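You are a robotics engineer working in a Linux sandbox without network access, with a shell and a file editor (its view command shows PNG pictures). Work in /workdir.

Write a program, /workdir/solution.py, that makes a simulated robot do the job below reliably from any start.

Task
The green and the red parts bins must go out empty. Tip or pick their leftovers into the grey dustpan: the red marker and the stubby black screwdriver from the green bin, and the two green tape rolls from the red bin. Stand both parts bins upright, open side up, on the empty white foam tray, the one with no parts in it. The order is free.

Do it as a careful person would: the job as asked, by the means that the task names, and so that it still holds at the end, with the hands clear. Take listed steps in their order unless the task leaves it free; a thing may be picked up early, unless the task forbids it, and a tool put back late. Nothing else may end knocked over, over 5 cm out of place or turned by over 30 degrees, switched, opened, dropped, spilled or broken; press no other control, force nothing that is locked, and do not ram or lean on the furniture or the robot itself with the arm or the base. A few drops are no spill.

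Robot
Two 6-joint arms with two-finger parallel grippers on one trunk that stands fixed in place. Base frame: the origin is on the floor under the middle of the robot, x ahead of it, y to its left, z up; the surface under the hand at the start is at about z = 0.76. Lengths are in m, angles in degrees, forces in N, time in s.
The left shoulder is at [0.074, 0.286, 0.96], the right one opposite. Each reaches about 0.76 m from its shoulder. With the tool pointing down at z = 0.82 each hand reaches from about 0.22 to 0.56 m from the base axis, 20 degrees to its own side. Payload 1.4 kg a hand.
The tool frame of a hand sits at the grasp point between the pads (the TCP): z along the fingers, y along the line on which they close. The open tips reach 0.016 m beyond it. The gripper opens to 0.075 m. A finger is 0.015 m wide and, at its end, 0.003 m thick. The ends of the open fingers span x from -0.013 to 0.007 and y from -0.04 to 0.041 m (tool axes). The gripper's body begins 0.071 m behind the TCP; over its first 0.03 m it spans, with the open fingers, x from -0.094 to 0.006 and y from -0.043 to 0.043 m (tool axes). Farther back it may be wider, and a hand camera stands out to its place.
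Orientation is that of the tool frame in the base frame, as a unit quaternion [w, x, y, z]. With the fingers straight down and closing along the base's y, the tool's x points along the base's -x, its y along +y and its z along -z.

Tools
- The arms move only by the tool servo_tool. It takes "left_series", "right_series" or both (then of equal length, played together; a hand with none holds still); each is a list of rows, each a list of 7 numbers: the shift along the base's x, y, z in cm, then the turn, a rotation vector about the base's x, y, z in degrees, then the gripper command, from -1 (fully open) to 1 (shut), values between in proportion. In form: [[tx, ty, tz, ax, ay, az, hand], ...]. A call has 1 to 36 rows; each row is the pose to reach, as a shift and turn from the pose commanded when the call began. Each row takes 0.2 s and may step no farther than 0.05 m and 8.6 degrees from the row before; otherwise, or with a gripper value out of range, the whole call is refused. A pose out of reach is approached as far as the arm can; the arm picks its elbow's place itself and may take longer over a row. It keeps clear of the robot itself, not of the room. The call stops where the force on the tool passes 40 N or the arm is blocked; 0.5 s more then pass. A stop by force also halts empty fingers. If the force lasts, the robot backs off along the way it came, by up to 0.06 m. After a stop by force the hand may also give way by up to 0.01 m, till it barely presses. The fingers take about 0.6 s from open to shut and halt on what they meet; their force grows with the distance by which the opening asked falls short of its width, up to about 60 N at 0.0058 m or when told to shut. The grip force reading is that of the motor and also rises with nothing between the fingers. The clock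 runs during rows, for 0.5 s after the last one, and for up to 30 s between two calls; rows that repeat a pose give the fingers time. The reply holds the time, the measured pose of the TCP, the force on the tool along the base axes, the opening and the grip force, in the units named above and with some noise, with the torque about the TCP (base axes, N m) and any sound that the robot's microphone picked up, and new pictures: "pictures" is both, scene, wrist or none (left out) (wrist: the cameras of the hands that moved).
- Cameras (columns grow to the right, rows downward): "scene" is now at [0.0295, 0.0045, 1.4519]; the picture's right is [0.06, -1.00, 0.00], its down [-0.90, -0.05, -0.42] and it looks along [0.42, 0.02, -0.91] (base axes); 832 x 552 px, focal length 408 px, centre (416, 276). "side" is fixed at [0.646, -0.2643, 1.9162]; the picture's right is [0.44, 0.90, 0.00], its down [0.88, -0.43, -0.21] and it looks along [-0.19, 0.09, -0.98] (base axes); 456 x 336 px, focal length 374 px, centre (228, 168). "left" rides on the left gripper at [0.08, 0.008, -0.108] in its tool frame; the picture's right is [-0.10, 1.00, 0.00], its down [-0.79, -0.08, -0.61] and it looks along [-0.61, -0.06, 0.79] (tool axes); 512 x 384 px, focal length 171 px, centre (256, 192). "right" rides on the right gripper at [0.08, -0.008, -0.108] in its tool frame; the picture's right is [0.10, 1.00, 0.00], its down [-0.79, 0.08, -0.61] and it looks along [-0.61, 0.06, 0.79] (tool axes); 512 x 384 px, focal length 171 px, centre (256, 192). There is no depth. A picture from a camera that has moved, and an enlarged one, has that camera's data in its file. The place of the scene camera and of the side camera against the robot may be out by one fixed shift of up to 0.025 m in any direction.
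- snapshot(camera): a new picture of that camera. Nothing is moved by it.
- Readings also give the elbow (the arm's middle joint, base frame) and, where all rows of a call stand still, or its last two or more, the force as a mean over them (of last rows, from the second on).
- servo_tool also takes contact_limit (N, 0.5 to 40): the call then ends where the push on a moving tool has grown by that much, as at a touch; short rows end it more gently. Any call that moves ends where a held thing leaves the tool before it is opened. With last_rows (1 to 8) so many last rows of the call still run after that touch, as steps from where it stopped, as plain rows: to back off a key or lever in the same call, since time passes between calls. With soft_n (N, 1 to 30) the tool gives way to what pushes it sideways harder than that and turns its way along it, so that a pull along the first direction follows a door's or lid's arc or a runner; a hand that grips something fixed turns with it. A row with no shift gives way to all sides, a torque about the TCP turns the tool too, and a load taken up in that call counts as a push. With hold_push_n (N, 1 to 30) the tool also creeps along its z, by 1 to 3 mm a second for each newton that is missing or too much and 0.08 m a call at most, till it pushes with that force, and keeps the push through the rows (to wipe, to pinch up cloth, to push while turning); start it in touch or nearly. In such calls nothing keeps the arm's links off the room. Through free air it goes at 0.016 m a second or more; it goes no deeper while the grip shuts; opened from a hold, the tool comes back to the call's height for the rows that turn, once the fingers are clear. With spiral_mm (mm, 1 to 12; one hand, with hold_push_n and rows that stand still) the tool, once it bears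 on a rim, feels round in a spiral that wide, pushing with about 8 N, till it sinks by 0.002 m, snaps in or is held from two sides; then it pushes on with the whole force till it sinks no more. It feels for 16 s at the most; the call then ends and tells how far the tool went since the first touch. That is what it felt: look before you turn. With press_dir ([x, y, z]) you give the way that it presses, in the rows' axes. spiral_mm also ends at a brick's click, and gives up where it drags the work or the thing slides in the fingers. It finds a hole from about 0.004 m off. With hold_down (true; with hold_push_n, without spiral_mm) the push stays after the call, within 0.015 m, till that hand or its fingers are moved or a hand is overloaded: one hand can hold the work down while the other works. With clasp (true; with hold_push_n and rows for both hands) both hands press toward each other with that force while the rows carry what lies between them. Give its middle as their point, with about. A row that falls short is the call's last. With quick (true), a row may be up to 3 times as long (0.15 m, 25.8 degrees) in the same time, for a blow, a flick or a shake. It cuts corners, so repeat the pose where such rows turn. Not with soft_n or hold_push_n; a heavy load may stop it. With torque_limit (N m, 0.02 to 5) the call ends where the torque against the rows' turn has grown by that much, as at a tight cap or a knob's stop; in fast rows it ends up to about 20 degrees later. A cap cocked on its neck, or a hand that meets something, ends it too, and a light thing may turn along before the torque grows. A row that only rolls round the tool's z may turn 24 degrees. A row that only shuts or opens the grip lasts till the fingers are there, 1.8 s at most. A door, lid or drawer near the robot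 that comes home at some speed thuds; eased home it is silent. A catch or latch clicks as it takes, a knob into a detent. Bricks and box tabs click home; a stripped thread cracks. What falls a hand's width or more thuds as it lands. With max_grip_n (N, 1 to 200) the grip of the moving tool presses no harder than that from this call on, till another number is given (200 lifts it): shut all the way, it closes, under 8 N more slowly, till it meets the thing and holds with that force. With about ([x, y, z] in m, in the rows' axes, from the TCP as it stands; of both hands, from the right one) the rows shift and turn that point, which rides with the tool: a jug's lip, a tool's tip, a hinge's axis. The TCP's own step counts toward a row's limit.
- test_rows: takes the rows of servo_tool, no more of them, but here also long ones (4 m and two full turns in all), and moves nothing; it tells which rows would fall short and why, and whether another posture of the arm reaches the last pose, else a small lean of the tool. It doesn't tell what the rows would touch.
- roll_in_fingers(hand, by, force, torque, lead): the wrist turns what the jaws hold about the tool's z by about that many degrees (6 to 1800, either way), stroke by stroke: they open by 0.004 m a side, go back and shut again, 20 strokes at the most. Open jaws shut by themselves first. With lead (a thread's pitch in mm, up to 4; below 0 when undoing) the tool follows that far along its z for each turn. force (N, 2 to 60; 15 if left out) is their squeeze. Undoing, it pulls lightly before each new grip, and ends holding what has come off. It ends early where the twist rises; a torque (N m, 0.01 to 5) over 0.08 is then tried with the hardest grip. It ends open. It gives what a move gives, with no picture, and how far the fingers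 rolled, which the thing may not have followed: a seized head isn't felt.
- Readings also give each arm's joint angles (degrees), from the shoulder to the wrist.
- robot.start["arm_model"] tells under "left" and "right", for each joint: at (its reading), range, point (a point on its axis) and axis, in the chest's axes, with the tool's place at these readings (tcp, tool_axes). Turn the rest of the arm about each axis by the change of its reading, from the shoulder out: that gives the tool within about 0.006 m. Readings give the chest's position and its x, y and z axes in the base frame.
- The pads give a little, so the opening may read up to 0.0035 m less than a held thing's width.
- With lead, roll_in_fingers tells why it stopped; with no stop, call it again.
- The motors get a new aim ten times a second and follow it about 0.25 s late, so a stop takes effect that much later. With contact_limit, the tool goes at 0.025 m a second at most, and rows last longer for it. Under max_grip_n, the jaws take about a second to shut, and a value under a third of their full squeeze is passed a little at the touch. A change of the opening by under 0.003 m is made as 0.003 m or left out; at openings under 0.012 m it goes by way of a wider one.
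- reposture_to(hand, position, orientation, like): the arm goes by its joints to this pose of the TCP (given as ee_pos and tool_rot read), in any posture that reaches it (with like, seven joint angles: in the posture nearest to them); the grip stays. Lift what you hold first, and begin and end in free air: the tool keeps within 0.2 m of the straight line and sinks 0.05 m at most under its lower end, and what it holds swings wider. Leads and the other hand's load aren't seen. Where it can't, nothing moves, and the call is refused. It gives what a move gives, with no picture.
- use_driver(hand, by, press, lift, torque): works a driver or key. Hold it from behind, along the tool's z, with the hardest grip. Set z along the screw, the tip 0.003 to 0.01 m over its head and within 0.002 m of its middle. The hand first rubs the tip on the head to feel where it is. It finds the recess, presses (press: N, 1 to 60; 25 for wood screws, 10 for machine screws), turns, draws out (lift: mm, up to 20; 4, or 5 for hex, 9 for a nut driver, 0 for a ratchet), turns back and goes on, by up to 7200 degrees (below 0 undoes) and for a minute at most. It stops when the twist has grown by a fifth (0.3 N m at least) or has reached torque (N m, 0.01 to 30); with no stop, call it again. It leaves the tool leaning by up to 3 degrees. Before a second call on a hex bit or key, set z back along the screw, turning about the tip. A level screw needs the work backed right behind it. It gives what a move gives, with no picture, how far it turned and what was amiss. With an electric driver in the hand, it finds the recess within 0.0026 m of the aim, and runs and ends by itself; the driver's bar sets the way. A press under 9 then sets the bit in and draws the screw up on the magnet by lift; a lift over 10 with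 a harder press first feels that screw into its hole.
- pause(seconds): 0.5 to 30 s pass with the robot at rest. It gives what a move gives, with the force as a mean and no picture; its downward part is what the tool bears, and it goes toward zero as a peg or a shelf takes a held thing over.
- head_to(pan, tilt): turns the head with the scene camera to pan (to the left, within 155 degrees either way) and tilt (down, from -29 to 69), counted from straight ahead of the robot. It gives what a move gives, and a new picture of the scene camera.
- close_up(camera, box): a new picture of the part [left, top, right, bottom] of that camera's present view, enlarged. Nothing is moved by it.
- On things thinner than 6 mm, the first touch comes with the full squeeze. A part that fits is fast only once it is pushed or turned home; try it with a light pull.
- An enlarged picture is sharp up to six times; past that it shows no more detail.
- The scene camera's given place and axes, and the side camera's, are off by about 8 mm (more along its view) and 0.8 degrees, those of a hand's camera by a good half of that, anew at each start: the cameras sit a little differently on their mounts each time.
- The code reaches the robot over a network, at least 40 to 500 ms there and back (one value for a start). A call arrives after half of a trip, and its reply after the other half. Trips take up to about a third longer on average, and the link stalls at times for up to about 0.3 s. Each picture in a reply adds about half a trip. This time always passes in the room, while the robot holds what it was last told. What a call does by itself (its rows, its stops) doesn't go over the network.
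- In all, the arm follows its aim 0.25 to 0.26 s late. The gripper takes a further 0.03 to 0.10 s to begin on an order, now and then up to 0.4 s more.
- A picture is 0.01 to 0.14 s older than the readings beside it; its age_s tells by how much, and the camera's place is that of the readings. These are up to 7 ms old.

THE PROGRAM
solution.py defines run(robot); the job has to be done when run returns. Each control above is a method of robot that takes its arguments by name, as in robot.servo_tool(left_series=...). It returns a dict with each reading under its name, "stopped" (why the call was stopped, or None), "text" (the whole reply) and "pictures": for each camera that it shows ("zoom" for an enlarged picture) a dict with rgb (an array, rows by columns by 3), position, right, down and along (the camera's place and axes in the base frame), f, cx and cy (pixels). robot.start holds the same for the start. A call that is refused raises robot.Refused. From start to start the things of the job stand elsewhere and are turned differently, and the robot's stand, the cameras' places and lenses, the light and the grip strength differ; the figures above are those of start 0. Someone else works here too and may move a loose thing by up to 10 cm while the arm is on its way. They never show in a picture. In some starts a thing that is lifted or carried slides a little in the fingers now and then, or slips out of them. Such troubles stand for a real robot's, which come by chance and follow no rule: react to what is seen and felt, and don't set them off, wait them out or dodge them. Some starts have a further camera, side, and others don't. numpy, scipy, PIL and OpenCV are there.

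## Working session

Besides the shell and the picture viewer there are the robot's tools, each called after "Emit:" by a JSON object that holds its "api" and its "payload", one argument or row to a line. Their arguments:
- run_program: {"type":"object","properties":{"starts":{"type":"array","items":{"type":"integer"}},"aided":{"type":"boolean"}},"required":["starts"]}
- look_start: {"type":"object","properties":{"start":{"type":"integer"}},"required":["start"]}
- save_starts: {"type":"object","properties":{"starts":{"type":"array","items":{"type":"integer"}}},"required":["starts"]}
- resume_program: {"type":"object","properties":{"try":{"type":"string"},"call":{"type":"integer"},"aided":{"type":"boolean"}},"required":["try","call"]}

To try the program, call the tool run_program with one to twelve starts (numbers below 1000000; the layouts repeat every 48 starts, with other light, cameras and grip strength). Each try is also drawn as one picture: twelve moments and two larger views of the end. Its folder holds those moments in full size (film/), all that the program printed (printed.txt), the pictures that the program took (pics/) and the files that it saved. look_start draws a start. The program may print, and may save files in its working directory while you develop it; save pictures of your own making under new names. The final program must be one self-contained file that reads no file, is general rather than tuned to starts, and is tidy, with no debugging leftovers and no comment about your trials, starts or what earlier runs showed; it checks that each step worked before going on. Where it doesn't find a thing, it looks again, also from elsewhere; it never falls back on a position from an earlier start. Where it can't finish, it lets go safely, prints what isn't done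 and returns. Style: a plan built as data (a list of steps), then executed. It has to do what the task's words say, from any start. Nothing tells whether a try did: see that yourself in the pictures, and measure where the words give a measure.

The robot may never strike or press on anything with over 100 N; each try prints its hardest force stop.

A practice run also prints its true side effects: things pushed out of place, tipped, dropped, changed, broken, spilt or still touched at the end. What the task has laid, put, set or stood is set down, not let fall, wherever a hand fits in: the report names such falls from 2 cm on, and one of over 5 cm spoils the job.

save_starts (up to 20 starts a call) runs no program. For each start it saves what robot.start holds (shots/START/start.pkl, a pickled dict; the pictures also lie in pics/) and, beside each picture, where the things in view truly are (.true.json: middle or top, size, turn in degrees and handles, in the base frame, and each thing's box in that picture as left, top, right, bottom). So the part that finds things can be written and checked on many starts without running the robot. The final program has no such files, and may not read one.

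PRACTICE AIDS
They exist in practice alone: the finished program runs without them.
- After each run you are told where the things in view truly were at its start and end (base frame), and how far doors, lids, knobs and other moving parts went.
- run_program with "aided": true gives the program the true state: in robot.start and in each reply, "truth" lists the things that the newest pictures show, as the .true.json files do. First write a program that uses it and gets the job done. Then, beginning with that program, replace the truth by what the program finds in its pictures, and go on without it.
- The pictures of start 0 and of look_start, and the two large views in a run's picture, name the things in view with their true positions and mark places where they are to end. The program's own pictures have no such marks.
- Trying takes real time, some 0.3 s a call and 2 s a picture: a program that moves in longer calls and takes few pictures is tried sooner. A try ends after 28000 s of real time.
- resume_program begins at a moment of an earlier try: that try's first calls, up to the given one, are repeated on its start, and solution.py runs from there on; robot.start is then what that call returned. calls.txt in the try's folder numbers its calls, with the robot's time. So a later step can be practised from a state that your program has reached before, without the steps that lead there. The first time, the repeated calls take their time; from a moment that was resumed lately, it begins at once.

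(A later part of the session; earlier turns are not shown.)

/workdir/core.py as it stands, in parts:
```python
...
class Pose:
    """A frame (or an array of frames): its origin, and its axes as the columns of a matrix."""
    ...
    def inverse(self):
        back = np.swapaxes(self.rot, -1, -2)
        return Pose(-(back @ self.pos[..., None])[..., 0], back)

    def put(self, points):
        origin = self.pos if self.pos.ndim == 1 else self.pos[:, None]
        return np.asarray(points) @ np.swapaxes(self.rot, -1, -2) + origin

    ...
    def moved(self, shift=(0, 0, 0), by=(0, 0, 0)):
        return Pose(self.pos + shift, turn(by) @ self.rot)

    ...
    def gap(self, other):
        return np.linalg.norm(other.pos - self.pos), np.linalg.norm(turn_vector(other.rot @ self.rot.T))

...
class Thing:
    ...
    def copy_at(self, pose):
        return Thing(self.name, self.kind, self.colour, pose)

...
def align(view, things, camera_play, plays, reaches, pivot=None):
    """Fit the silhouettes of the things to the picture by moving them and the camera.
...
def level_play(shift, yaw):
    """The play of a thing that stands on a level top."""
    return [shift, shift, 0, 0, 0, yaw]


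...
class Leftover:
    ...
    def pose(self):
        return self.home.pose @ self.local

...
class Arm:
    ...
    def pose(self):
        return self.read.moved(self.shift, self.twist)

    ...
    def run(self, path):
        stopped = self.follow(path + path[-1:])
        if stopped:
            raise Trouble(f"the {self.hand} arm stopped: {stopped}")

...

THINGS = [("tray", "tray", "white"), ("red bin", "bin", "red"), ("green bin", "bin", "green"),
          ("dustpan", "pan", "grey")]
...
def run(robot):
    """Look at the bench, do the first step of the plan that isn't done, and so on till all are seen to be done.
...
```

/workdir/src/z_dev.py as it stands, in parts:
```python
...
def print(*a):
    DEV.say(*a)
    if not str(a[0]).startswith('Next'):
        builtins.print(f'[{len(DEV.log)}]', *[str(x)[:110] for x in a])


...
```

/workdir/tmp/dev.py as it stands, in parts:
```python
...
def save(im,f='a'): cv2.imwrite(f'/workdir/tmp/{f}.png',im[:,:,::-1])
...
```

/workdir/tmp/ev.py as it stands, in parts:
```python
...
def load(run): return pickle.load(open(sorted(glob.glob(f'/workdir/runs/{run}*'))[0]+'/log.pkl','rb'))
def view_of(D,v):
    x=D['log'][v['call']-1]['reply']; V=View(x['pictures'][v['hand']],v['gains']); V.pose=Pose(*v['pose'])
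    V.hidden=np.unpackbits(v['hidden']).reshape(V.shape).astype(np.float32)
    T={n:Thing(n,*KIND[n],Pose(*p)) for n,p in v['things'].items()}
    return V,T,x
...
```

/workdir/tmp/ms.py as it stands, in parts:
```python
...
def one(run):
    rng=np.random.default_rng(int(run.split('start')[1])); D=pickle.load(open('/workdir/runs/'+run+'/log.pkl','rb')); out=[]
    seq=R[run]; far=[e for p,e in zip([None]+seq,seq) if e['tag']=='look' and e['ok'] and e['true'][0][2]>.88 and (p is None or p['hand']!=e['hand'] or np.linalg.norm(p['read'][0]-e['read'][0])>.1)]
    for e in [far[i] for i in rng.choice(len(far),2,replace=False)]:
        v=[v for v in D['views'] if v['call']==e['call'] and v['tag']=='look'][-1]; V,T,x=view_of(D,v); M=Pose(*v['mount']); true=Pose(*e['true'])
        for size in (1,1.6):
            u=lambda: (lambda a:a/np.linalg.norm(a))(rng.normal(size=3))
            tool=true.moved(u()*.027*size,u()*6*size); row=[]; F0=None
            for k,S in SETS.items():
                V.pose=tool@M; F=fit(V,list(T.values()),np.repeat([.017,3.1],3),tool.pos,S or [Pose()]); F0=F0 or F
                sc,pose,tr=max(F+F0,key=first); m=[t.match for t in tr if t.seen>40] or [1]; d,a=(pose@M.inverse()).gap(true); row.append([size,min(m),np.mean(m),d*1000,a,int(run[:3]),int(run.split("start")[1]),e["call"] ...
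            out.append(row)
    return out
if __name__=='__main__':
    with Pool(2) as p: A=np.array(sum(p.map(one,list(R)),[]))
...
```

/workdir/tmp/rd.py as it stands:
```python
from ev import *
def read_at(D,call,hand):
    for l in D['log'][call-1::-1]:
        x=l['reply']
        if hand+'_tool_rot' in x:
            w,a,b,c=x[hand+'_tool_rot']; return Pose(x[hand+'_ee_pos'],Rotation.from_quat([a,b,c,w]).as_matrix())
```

```bash
cd /workdir/tmp; cat > ws.py <<'EOF'
from rd import *
import time
np.set_printoptions(suppress=True,linewidth=200)
from multiprocessing import Pool
R=dict(pickle.load(open('he.pkl','rb')))
ring=lambda r,n:[np.array([r*np.cos(a),r*np.sin(a),0]) for a in np.arange(n)*2*np.pi/n]
def one(run):
    rng=np.random.default_rng(int(run.split('start')[1])); D=pickle.load(open('/workdir/runs/'+run+'/log.pkl','rb')); out=[]
    seq=R[run]; far=[e for p,e in zip([None]+seq,seq) if e['tag']=='watch' and np.linalg.norm(p['read'][0]-e['read'][0])>.15 and e['read'][0][1]<-.15]
    for e in far[:2]:
        v=[v for v in D['views'] if v['call']==e['call'] and v['tag']=='watch'][-1]; V,T,x=view_of(D,v); true=Pose(*e['true'])
        name=min(('red bin','green bin'),key=lambda n:np.linalg.norm(T[n].pose.put([0,0,.1])-true.pos)); B0=T[name].pose; held=B0.inverse()@true
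        for size in (1,1.5):
            u=lambda: (lambda a:a/np.linalg.norm(a))(rng.normal(size=3)*[1,1,.4])
            prior=true.moved(u()*.03*size,u()*6*size)@held.inverse(); F=[]; t0=time.time()
            for sh in [np.zeros(3)]+ring(.035,6):
                tr=[t.copy_at(prior.moved(sh) if n==name else t.pose) for n,t in T.items()]; b=[t for t in tr if t.name==name][0]
                align(V,tr,np.zeros(6),[[.015,.015,.006,4,4,4] if t is b else level_play(.004,1) for t in tr],[36,28,20,14,8,5,3,3])
                d,a=b.pose.gap(B0); F.append((b.match,b.seen,d*1000,a))
            out.append([size,*F[0],*max(F,key=first),int(run[:3]),int(run.split("start")[1]),e["call"],time.time()-t0])
    return out
if __name__=='__main__':
    with Pool(2) as p: A=np.array(sum(p.map(one,list(R)),[]))
    np.save('ws.npy',A)
    for size in (1,1.5):
        B=A[A[:,0]==size]
        for o,k in ((1,'single'),(5,'multi')):
            good=(B[:,o+2]<10)&(B[:,o+3]<4); print(size,k,len(B),'good',good.mean().round(2),'match of good',np.percentile(B[good,o],[0,5,50]).round(2),'match of bad',np.sort(B[~good,o]).round(2),'t',B[:,-1].mean().round(1))
        print(B[~good].round(1))
EOF
time python3 ws.py
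```

```text
1 single 132 good 0.62 match of good [0.45 0.71 0.85] match of bad [-0.2   0.17  0.21  0.24  0.29  0.31  0.4   0.4   0.44  0.54  0.55  0.57  0.57  0.58  0.6   0.62  0.62  0.65  0.66  0.66  0.67  0.67  0.68  0.69  0.69  0.69  0.69  0.7   0.73  0.85  0.91  0.91  0.93
  0.94  0.95  0.96  0.96  0.97  0.97  0.97  0.97  0.97  0.97  0.97  0.97  0.98  0.98  0.98  0.99  0.99] t 0.4
1 multi 132 good 0.62 match of good [0.68 0.73 0.86] match of bad [0.46 0.48 0.57 0.59 0.61 0.65 0.66 0.67 0.67 0.69 0.69 0.69 0.7  0.71 0.72 0.74 0.79 0.82 0.85 0.88 0.94 0.95 0.96 0.96 0.96 0.96 0.96 0.97 0.97 0.97 0.97 0.97 0.97 0.97 0.97 0.98 0.98 0.98 0.98
 0.98 0.98 0.98 0.99 0.99 0.99 0.99 0.99 0.99 0.99 0.99] t 0.4
[[  1.    0.4  80.   34.5   5.9   0.9  68.   15.8   2.4  20.   48.  217.    0.4]
 [  1.    1.   70.   18.7   1.7   1.   70.   19.4   1.7  20.   50.  185.    0.4]
 [  1.    1.   65.    9.4   4.6   1.   65.   11.2   6.3  20.   51.  258.    0.4]
 [  1.    0.6  77.    7.8   3.9   0.6  76.   11.6   2.1  20.   52.  199.    0.4]
 [  1.    1.   52.    7.6   4.5   1.   52.    8.9   5.9  20.   54.  225.    0.4]
 [  1.   -0.2  54.   33.    6.1   1.   76.   25.2   3.6  20.   55.  223.    0.3]
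 [  1.    1.   80.   18.9   3.2   1.   81.   19.4   3.6  20.   56.  245.    0.3]
 [  1.    0.7 168.   17.3   3.5   0.7 168.   13.7   3.5  20.   57.   71.    0.4]
 [  1.    0.8  55.   14.3   2.8   0.8  55.   14.3   2.8  20.   57.  208.    0.3]
 [  1.    0.7  68.   17.9   6.    0.7  68.   17.9   6.   20.   59.  191.    0.4]
 [  1.    0.6  81.   12.8   7.7   0.6  81.   15.7   5.8  21.   60.  232.    0.4]
 [  1.    0.6  51.   29.3   5.8   1.   62.    9.2   5.6  21.   61.  205.    0.4]
 [  1.    1.   82.   13.6   2.8   1.   82.   16.9   3.4  21.   64.  180.    0.4]
 [  1.    0.6  78.   10.4   5.1   1.   83.   37.5   0.7  21.   65.  178.    0.3]
 [  1.    0.2  77.   33.5   6.4   0.6  78.    7.    4.8  21.   68.  204.    0.4]
 [  1.    0.7  66.    4.3   4.1   0.7  66.    4.3   4.1  21.   69.  169.    0.4]
 [  1.    0.9  84.   20.6   3.    1.   83.   16.    2.4  21.   71.  219.    0.3]
 [  1.    1.   31.   10.1   3.1   1.   31.   14.2   2.1  22.   66.  209.    0.3]
 [  1.    0.9  89.   18.6   3.3   1.   87.   18.1   3.   22.   70.  208.    0.3]
 [  1.    0.7  65.   16.9   6.7   0.7  64.   13.1   5.7  22.   73.  143.    0.3]
 [  1.    1.   69.   15.    2.4   1.   69.   11.6   2.5  22.   74.  213.    0.4]
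 [  1.    0.7  82.   35.3   1.4   0.7  82.   38.8   1.4  22.   75.  198.    0.4]
 [  1.    0.8 203.    7.9   1.4   0.8 199.   14.6   2.9  22.   76.   92.    0.4]
 [  1.    0.7  67.   15.4   1.9   0.7  67.   15.4   3.   22.   76.  177.    0.3]
 [  1.    0.9  73.   11.2   3.7   1.   74.   12.9   1.   22.   77.  198.    0.3]
 [  1.    0.2 108.   40.9   6.    1.   65.   19.9   0.8  22.   96.  188.    0.3]
 [  1.    1.   76.   17.    3.7   1.   75.   12.3   2.7  22.   98.  224.    0.3]
 [  1.    0.5  81.   40.    4.8   1.   82.   13.4   2.5  23.  100.  208.    0.3]
 [  1.    0.9  53.   14.8   2.5   1.   52.   16.    4.2  23.  102.  198.    0.3]
 [  1.    1.   80.   15.1   3.    1.   80.   18.5   3.4  23.  103.  175.    0.3]
 [  1.    1.   90.   13.5   1.7   1.   90.   13.5   1.7  23.  104.  213.    0.3]
 [  1.    0.6  48.   21.    5.8   0.7  51.   10.7   3.3  23.  105.  185.    0.3]
 [  1.    0.4  87.   26.4   5.9   1.   79.   24.4   3.2  23.  106.  215.    0.3]
 [  1.    0.7  69.   13.9   3.5   0.7  70.   10.5   4.4  23.  107.  284.    0.3]
 [  1.    1.   78.   17.    1.5   1.   78.   17.4   1.7  23.  108.  200.    0.3]
 [  1.    1.   59.   18.8   6.1   1.   59.   18.8   6.1  23.  109.  200.    0.3]
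 [  1.    0.6  75.   15.1   2.6   1.   78.   24.9   4.5  24.  103.  181.    0.3]
 [  1.    1.   66.    9.4   5.1   1.   66.   12.5   5.3  24.  111.  223.    0.3]
 [  1.    0.6  81.   14.6   3.7   1.   83.   21.9   4.7  24.  112.  175.    0.3]
 [  1.    0.2  96.   25.1   6.8   0.5  88.   11.8   3.2  24.  113.  205.    0.3]
 [  1.    0.7  67.   10.3   5.1   0.7  68.   13.9   6.   24.  115.  161.    0.3]
 [  1.    0.7  65.    4.4   4.3   0.7  65.    4.4   4.3  24.  116.  236.    0.3]
 [  1.    0.7  65.   36.    3.9   0.9  73.   32.7   3.8  24.  117.  213.    0.3]
 [  1.    0.4 102.    8.1   0.9   0.5 108.    9.9   8.9  24.  118.  205.    0.3]
 [  1.    0.7  63.    8.1   2.2   0.8  74.   28.2   1.7  24.  121.  165.    0.3]
 [  1.    1.   51.    4.6   4.3   1.   51.    4.6   4.3  25.  150.  229.    0.3]
 [  1.    0.9  59.    8.    2.5   1.   60.   11.    2.9  25.  157.  225.    0.3]
 [  1.    0.7  58.   22.7   4.7   0.7  58.   22.7   4.7  25.  159.  207.    0.3]
 [  1.    0.5  71.   28.2   2.8   1.   76.   27.7   3.2  25.  160.  228.    0.3]
 [  1.    1.   34.   17.    4.8   1.   33.   16.7   6.1  25.  162.  219.    0.3]]
1.5 single 132 good 0.35 match of good [0.63 0.68 0.84] match of bad [-1.   -0.64 -0.28 -0.24 -0.23 -0.22 -0.21 -0.19 -0.13 -0.13 -0.12 -0.11 -0.11 -0.08 -0.05 -0.03 -0.01  0.    0.    0.    0.    0.03  0.03  0.03  0.06  0.07  0.07  0.08  0.1   0.11  0.11  0.13  0.13
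  0.14  0.15  0.17  0.17  0.18  0.18  0.18  0.18  0.19  0.21  0.21  0.27  0.29  0.3   0.37  0.4   0.41  0.42  0.42  0.48  0.54  0.56  0.56  0.58  0.58  0.6   0.62  0.65  0.66  0.67  0.67  0.67  0.69
  0.7   0.71  0.71  0.74  0.75  0.77  0.8   0.91  0.91  0.93  0.94  0.95  0.95  0.96  0.96  0.97  0.98  0.99  0.99  0.99] t 0.4
1.5 multi 132 good 0.58 match of good [0.64 0.72 0.86] match of bad [0.49 0.54 0.54 0.59 0.59 0.61 0.61 0.62 0.62 0.64 0.67 0.67 0.67 0.68 0.68 0.69 0.7  0.7  0.71 0.71 0.71 0.77 0.79 0.8  0.85 0.88 0.91 0.92 0.93 0.93 0.94 0.94 0.95 0.95 0.95 0.95 0.96 0.96 0.96
 0.96 0.96 0.97 0.97 0.97 0.97 0.98 0.98 0.98 0.98 0.99 0.99 0.99 0.99 0.99 1.  ] t 0.4
[[  1.5  -0.2  43.   37.9   9.4   1.   71.   10.6   2.3  20.   50.  185.    0.4]
 [  1.5   1.   65.   39.    7.9   1.   65.   35.3   7.9  20.   51.  258.    0.4]
 [  1.5   0.1 109.   46.5   9.5   0.5  81.   53.1   3.8  20.   52.  199.    0.4]
 [  1.5   1.   86.    9.7   0.7   1.   87.   14.8   1.7  20.   53.  241.    0.4]
 [  1.5   0.9  52.   36.   10.    1.   52.   29.7   7.2  20.   54.  225.    0.4]
 [  1.5   0.9  77.   16.2   0.6   0.9  75.   12.9   1.7  20.   55.  223.    0.3]
 [  1.5   0.7  67.   27.9   4.    0.7  67.   27.9   4.   20.   59.  191.    0.4]
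 [  1.5   1.   61.   29.4   7.3   1.   61.   29.4   7.3  21.   61.  205.    0.4]
 [  1.5   0.6 228.   24.7   5.5   0.6 227.   24.3   5.4  21.   62.  175.    0.4]
 [  1.5   0.6  77.   38.8   9.6   0.9  81.   21.1   7.6  21.   64.  180.    0.4]
 [  1.5   0.1  97.   37.2   9.3   0.5  84.   40.1   4.   21.   65.  178.    0.3]
 [  1.5   0.7  66.   32.5   6.    0.7  67.   32.5   4.3  21.   67.  196.    0.3]
 [  1.5   0.  110.   38.    8.9   0.6  77.   13.9   5.8  21.   68.  204.    0.3]
 [  1.5   0.1  44.   31.2   8.5   0.7  66.   11.6   3.6  21.   69.  169.    0.4]
 [  1.5   0.1 114.   64.6   7.8   0.9  79.   34.6   7.4  21.   71.  219.    0.3]
 [  1.5   0.8 189.   29.    4.6   0.8 188.   22.2   3.6  21.   72.  190.    0.4]
 [  1.5   0.9  32.    5.9   5.8   0.9  32.    5.9   5.8  22.   66.  209.    0.3]
 [  1.5   0.7  65.    6.    7.2   0.7  65.    6.    7.2  22.   73.  143.    0.3]
 [  1.5   0.7  75.   33.3   6.8   0.7  73.   30.7   8.3  22.   75.  198.    0.3]
 [  1.5  -1.   34.   58.7   9.    0.7  66.   20.7   3.3  22.   76.  177.    0.3]
 [  1.5   0.9  72.   23.2   3.    0.9  71.   26.2   1.2  22.   77.  198.    0.3]
 [  1.5   0.2  95.   47.6   8.9   1.   65.   39.3   9.1  22.   96.  188.    0.3]
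 [  1.5  -0.1  39.   44.8   5.4   1.   78.   15.7   1.5  22.   98.  224.    0.3]
 [  1.5   0.8 224.   11.6   2.1   0.8 224.   11.6   2.1  23.  100.   98.    0.4]
 [  1.5   1.   76.   11.6   1.6   1.   76.   11.9   1.9  23.  101.  226.    0.3]
 [  1.5   0.2  96.   45.8  10.4   1.   52.   13.7   9.2  23.  102.  198.    0.3]
 [  1.5   0.6  76.   48.2   3.7   0.9  79.   25.1   0.9  23.  103.  175.    0.3]
 [  1.5   0.3 100.   42.6  11.1   0.8  94.   32.8   3.4  23.  104.  213.    0.3]
 [  1.5   0.7 150.   25.1   0.7   0.8 153.   15.6   0.6  23.  105.   67.    0.4]
 [  1.5   0.4  75.   51.5   9.2   0.6  50.    7.    9.   23.  105.  185.    0.3]
 [  1.5   0.4  81.   36.2  10.1   1.   78.   19.    3.2  23.  106.  215.    0.3]
 [  1.5   0.7  71.    5.2   5.9   0.7  70.    6.6   7.4  23.  107.  284.    0.3]
 [  1.5   0.4  78.   36.6   9.4   1.   76.   25.2   5.1  23.  108.  200.    0.3]
 [  1.5   0.6  49.   29.8   5.8   1.   59.    6.4   5.6  23.  109.  200.    0.3]
 [  1.5   0.   29.   43.2   8.8   1.   78.   30.4   4.4  23.   99.  226.    0.3]
 [  1.5   0.6  74.   30.6   3.    0.6  72.   26.2   5.   24.  103.  181.    0.3]
 [  1.5   1.   67.   11.5   5.8   1.   67.   12.5   7.2  24.  111.  223.    0.3]
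 [  1.5   0.9  83.   40.2   6.8   0.9  83.   40.2   6.8  24.  112.  175.    0.3]
 [  1.5   0.6  76.   24.9   8.6   0.6  73.   21.2   9.9  24.  113.  205.    0.3]
 [  1.5   1.   49.   41.1   1.8   1.   50.   44.8   1.4  24.  114.  217.    0.3]
 [  1.5   0.7  66.   15.4   6.1   0.7  68.   15.5   7.6  24.  115.  161.    0.3]
 [  1.5   0.3  60.   47.3   8.3   0.6  69.   16.5   8.3  24.  116.  236.    0.3]
 [  1.5   0.7  65.    4.8   5.4   0.9  75.   23.5   5.   24.  117.  213.    0.3]
 [  1.5   0.5  89.   29.2  11.8   0.5  89.   28.8  11.5  24.  118.  205.    0.3]
 [  1.5   0.3  35.   52.6   9.1   0.7  63.   21.6   5.4  24.  121.  165.    0.3]
 [  1.5  -0.6  34.   50.5  10.1   0.9  60.   49.9   7.9  25.  144.  233.    0.3]
 [  1.5   1.   65.   25.2   9.8   1.   65.   25.2   9.8  25.  147.  276.    0.3]
 [  1.5   0.2 109.   51.9   8.3   1.   51.   22.9   9.1  25.  150.  229.    0.3]
 [  1.5   0.9  84.   24.1   6.2   1.   85.   23.1   4.4  25.  152.  252.    0.3]
 [  1.5  -0.1 195.   60.4   8.7   0.7 208.   18.3   4.4  25.  157.  109.    0.4]
 [  1.5   0.4  77.   46.2   9.1   0.9  60.   29.1   9.5  25.  157.  225.    0.3]
 [  1.5   0.1 101.   58.7   8.1   0.7  58.   51.3   6.2  25.  159.  207.    0.3]
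 [  1.5   0.2 114.   51.5   8.4   1.   74.   12.1   2.2  25.  160.  228.    0.3]
 [  1.5   1.   32.   40.    7.5   1.   33.   45.    4.8  25.  162.  219.    0.3]
 [  1.5   0.6 173.   28.5   5.2   0.6 173.   28.5   5.2  27.   33.   76.    0.3]]
real	0m54.243s
user	1m37.502s
sys	0m1.950s
```

```bash
cd /workdir; ls; wc -l src/*; cat build.sh; cat src/c_kin.py
```

```text
build.sh
core.py
pics
runs
shots
solution.py
src
start0
tmp
  216 src/a_geom.py
  357 src/b_view.py
  242 src/c_kin.py
  277 src/d_plan.py
  502 src/e_job.py
   83 src/z_dev.py
 1677 total
#!/bin/bash
# ./build.sh -> dev build with logging;  ./build.sh final -> clean build
cd /workdir; cat src/[a-y]_*.py | grep -v '# DEV$' > core.py
if [ "$1" = final ]; then cp core.py solution.py; else cat src/[a-z]_*.py > solution.py; fi
python3 -m py_compile solution.py && rm -rf __pycache__


# ---------------------------------------------------------------- the arms

SIDE = {"left": 1, "right": -1}
UPPER_ARM, FOREARM, FOREARM_BEND, WRIST_LINK = 0.264, 0.2522, np.radians(13.76), 0.074
WRIST_TO_TCP = np.array([0.044, 0.0, 0.1663])


def arm_base(hand):
    return np.array([0.06, 0.3 * SIDE[hand], 0.9602])


def joints_for(hand, poses):
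    """Joint angles (degrees, both arms counted alike) for tool poses, and the slack left in the arm's stretch."""
    tx, tz = poses.rot[..., :, 0], poses.rot[..., :, 2]
    wrist = poses.pos - poses.rot @ WRIST_TO_TCP - arm_base(hand)
    swing = np.arctan2(wrist[..., 1], wrist[..., 0])
    c, s = np.cos(swing), np.sin(swing)
    pitch = np.arctan2(-tz[..., 2], tz[..., 0] * c + tz[..., 1] * s)
    out = np.hypot(wrist[..., 0], wrist[..., 1]) - 0.02 - WRIST_LINK * np.cos(pitch)
    high = wrist[..., 2] + WRIST_LINK * np.sin(pitch)
    span = np.hypot(out, high)
    bend = np.arccos(np.clip((span ** 2 - UPPER_ARM ** 2 - FOREARM ** 2) / (2 * UPPER_ARM * FOREARM), -1, 1))
    shoulder = np.arctan2(out, high) - np.arctan2(FOREARM * np.sin(bend), UPPER_ARM + FOREARM * np.cos(bend))
    elbow = bend + FOREARM_BEND
    level = np.stack([-np.sin(pitch) * c, -np.sin(pitch) * s, -np.cos(pitch)], -1)
    roll = np.arctan2(np.sum(np.cross(level, tx) * tz, -1), np.sum(level * tx, -1))
    aside = np.arcsin(np.clip(tz[..., 1] * c - tz[..., 0] * s, -1, 1))
    angles = np.stack([swing, shoulder, elbow, pitch - shoulder - elbow + np.pi / 2, aside, roll], -1)
    return np.degrees(angles), UPPER_ARM + FOREARM - span


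def pose_for(hand, angles):
    swing, shoulder, elbow, flex, aside, roll = np.radians(angles)
    pitch, fore = shoulder + elbow + flex - np.pi / 2, shoulder + elbow - FOREARM_BEND
    out = 0.02 + UPPER_ARM * np.sin(shoulder) + FOREARM * np.sin(fore) + WRIST_LINK * np.cos(pitch)
    high = UPPER_ARM * np.cos(shoulder) + FOREARM * np.cos(fore) - WRIST_LINK * np.sin(pitch)
    rot = (Rotation.from_euler("ZYZ", [swing, pitch, aside]) * Rotation.from_euler("YZ", [np.pi / 2, roll])).as_matrix()
    return Pose(arm_base(hand) + [out * np.cos(swing), out * np.sin(swing), high] + rot @ WRIST_TO_TCP, rot)


def reach_margin(hand, poses):
    """How well within the arm's reach tool poses lie: 0 at its limit, 1 when at ease."""
    angles, slack = joints_for(hand, poses)
    return np.min([slack / 0.03, (88 - abs(angles[..., 3])) / 12, (118 - abs(angles[..., 5])) / 15,
                   (70 - abs(angles[..., 4])) / 15, (150 - angles[..., 2]) / 15, (angles[..., 1] + 40) / 15], axis=0)


class Trouble(Exception):
    """Something did not go as planned: the step has to begin again with a new look."""


class Arm:
    """One arm. Its poses are those in the frame of the things: the readings plus the error last seen by its camera."""

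    FRICTION = np.array([0.15, 0.45, 0.45, 0.25, 0.25, 0.25])
    RAISED = np.array([0, 8, 88, 72, 0, 0])
    WIDEST = 0.075

    def __init__(self, robot, hand):
        self.robot, self.hand, self.reply = robot, hand, robot.start
        self.shift, self.twist, self.lead = np.zeros(3), np.zeros(3), np.zeros(6)
        self.opening, self.located_at = self.WIDEST, np.full(3, 9.0)
        picture = robot.start["pictures"][hand]
        self.gains = white_balance(picture["rgb"])
        view = View(picture, self.gains)
        view.pose = self.read.inverse() @ view.pose
        view.hidden[int(0.64 * view.shape[0]):] = 1
        align(view, [Thing("fingertips", "fingertips", "black", Pose())], [0.005] * 3 + [0.45] * 3, [np.zeros(6)],
              [14, 10, 7, 5, 3, 3])
        self.mount = view.pose

    @property
    def read(self):
        w, x, y, z = self.reply[self.hand + "_tool_rot"]
        return Pose(self.reply[self.hand + "_ee_pos"], Rotation.from_quat([x, y, z, w]).as_matrix())

    @property
    def pose(self):
        return self.read.moved(self.shift, self.twist)

    @property
    def angles(self):
        return joints_for(self.hand, self.read)[0]

    @property
    def width(self):
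        return self.reply[self.hand + "_width"]

    def as_read(self, poses):
        return poses.moved(-self.shift, -self.twist)

    def margin(self, poses):
        return reach_margin(self.hand, self.as_read(poses))

    def drawn_in(self, pose):
        """This pose, moved toward the shoulder as far as it takes to reach it."""
        poses = pose.toward(Pose(arm_base(self.hand), pose.rot).at_height(pose.pos[2]), np.arange(0, 0.3, 0.01))
        return poses[np.argmax(self.margin(poses) > 0.2)]

    def locate(self, pose):
        """Take it that the tool truly is at this pose."""
        self.shift, self.twist = pose.pos - self.read.pos, turn_vector(pose.rot @ self.read.rot.T)
        self.located_at = pose.pos

    @property
    def doubt(self):
        """The likely error of the tool's pose, which grows with the way since it was last seen."""
        way = min(np.linalg.norm(self.pose.pos - self.located_at), 0.35)
        return np.repeat([0.003 + 0.04 * way, 1 + 6 * way], 3)

    def solids(self):
        """Rough solids round the arm and its gripper."""
        joints = [arm_base(self.hand), np.array(self.reply[self.hand + "_elbow"]), self.read.put(-WRIST_TO_TCP)]
        ball = block(*[[-0.05, 0.05]] * 3)
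        return [np.vstack([ball + a, ball + b]) for a, b in zip(joints, joints[1:])] + \
               [self.pose.put(solid) for solid in gripper_solids(self.width) + camera_solids(self.hand)]

    def view(self):
        self.order([np.zeros(6)], pictures="wrist")
        view = View(self.reply["pictures"][self.hand], self.gains)
        view.pose = self.mount
        view.hidden = view.cover(gripper_solids(self.width), 3)
        view.pose = self.pose @ self.mount
        return view

    def hold_on(self, thing, taken):
        """The tool's pose in the frame of the thing that it holds, which may have slid since it was taken."""
        view, shape = self.view(), thing.copy_at(Pose())
        view.pose = taken @ self.mount
        align(view, [shape], [0.008, 0.001, 0.012, 1, 5, 1], [np.zeros(6)], [40, 30, 20, 12, 8, 5, 3], taken.pos)
        DEV.hold(self, view, shape, taken)  # DEV
        return view.pose @ self.mount.inverse() if shape.seen > 30 and shape.match > 0.3 else taken

    def order(self, rows, **options):
        series = [[*map(float, row), float(1 - 2 * self.opening / self.WIDEST)] for row in rows]
        try:
            self.reply = self.robot.servo_tool(**{self.hand + "_series": series}, **options)
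        except self.robot.Refused as refusal:
            raise Trouble(f"a move was refused: {refusal}")
        return self.reply["stopped"]

    def follow(self, path, **options):
        """Run through joint angles, each joint led by its friction. Tells why the arm stopped, if it did."""
        for done in range(0, len(path), 36):
            at, rows = self.angles, []
            start = pose_for(self.hand, at + self.lead)
            for angles in path[done:done + 36]:
                self.lead, at = np.clip(self.lead + 4 * (angles - at), -self.FRICTION, self.FRICTION), angles
                pose = pose_for(self.hand, angles + self.lead)
                rows.append([*100 * (pose.pos - start.pos), *turn_vector(pose.rot @ start.rot.T)])
            stopped = self.order(rows, **options)
            if stopped:
                self.lead = np.zeros(6)
                return stopped

    def line(self, goals, step):
        """The joint angles along straight lines through the goals, the tool turning the way that the joints allow."""
        path, start = [], self.read
        for goal in map(self.as_read, goals):
            if reach_margin(self.hand, goal) < -0.02:
                raise Trouble("a pose is out of reach")
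            before, after = (joints_for(self.hand, pose)[0] for pose in (start, goal))
            distance, angle = start.gap(goal)
            count = int(max(distance, angle / 200, abs(after[5] - before[5]) / 200) / step) + 1
            rots = [pose_for(self.hand, angles).rot for angles in np.linspace(before, after, count + 1)[1:]]
            path += list(joints_for(self.hand, Pose(np.linspace(start.pos, goal.pos, count + 1)[1:], rots))[0])
            start = goal
        return path

    def run(self, path):
        stopped = self.follow(path + path[-1:])
        if stopped:
            raise Trouble(f"the {self.hand} arm stopped: {stopped}")

    def glide(self, *goals, step=0.02):
        """Go straight through some poses, and on to the last one if the soft joints stay well short of it."""
        self.run(self.line(goals, step))
        if self.pose.gap(goals[-1])[0] > 0.008:
            self.run(self.line(goals[-1:], step))

    def settle(self, goal, step=0.02):
        """Go straight to a pose and correct what the soft joints leave of the way."""
        for _ in range(4):
            distance, angle = self.pose.gap(goal)
            if distance > 0.0017 or angle > 0.8:
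                self.run(self.line([goal], step))
        DEV.say("   settle", np.round(self.pose.pos - goal.pos, 4), round(self.pose.gap(goal)[1], 1))  # DEV

    def lower(self, goal, press=0.0, tries=4):
        """Go down slowly to a pose, aiming `press` beyond it. Tells how far above it the hand ends.

        Friction in the joints can look like a touch, so a touch counts when a second try gets no farther;
        the push that has built up is then taken off again.
        """
        left, excess = np.inf, np.zeros(6)
        for _ in range(tries):
            path, last = self.line([goal.moved(-press * UP)], 0.005), left
            stopped = self.follow(path, contact_limit=20)
            left, excess = self.pose.pos[2] - goal.pos[2], (excess + path[-1] - self.angles) * (not stopped)
            DEV.say("   lower", stopped and stopped[:160], np.round(self.pose.pos - goal.pos, 4), self.reply[self.hand + "_contact_force"])  # DEV
            if left < 0.004:
                return left
            if last - left < (0.004 if stopped else last / 2):
                break
        self.follow(np.linspace(self.angles, self.angles - 0.7 * excess, 4))
        DEV.say("   eased", np.round(self.pose.pos - goal.pos, 4), self.reply[self.hand + "_contact_force"])  # DEV
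        return left

    def swing(self, *stations):
        """Go through free air by the joints."""
        path, start = [], self.angles
        for angles in stations:
            count = int(max(abs(angles - start) @ [1, 1, 1, 0.5, 0.5, 0] / 4.5, abs(angles - start).sum() / 7)) + 1
            path += list(np.linspace(start, angles, count + 1)[1:])
            start = angles
        self.run(path)

    def raised(self, swing):
        return self.RAISED + [swing, 0, 0, 0, 0, 0]

    def travel(self, goal, opening):
        """Go to a pose above the things, by way of a raised and drawn-in posture if it is far."""
        self.opening, angles = opening, joints_for(self.hand, self.as_read(goal))[0]
        if self.pose.gap(goal)[0] > 0.1:
            self.swing(self.raised(self.angles[0]), self.raised(angles[0]), angles)
        else:
            self.glide(goal)

    def park(self):
        parked = self.raised({"left": 35, "right": -55}[self.hand])
        if abs(self.angles - parked).max() > 5:
            self.swing(self.raised(self.angles[0]), parked)

    @property
    def loaded(self):
        return self.opening == 0 and self.width > 0.0012 and self.reply[self.hand + "_grasp_force"] > 5

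    def grip(self, opening, force=200):
        self.opening = min(opening, self.WIDEST)
        self.order([np.zeros(6)] * (3 if opening else 7), max_grip_n=force)
```

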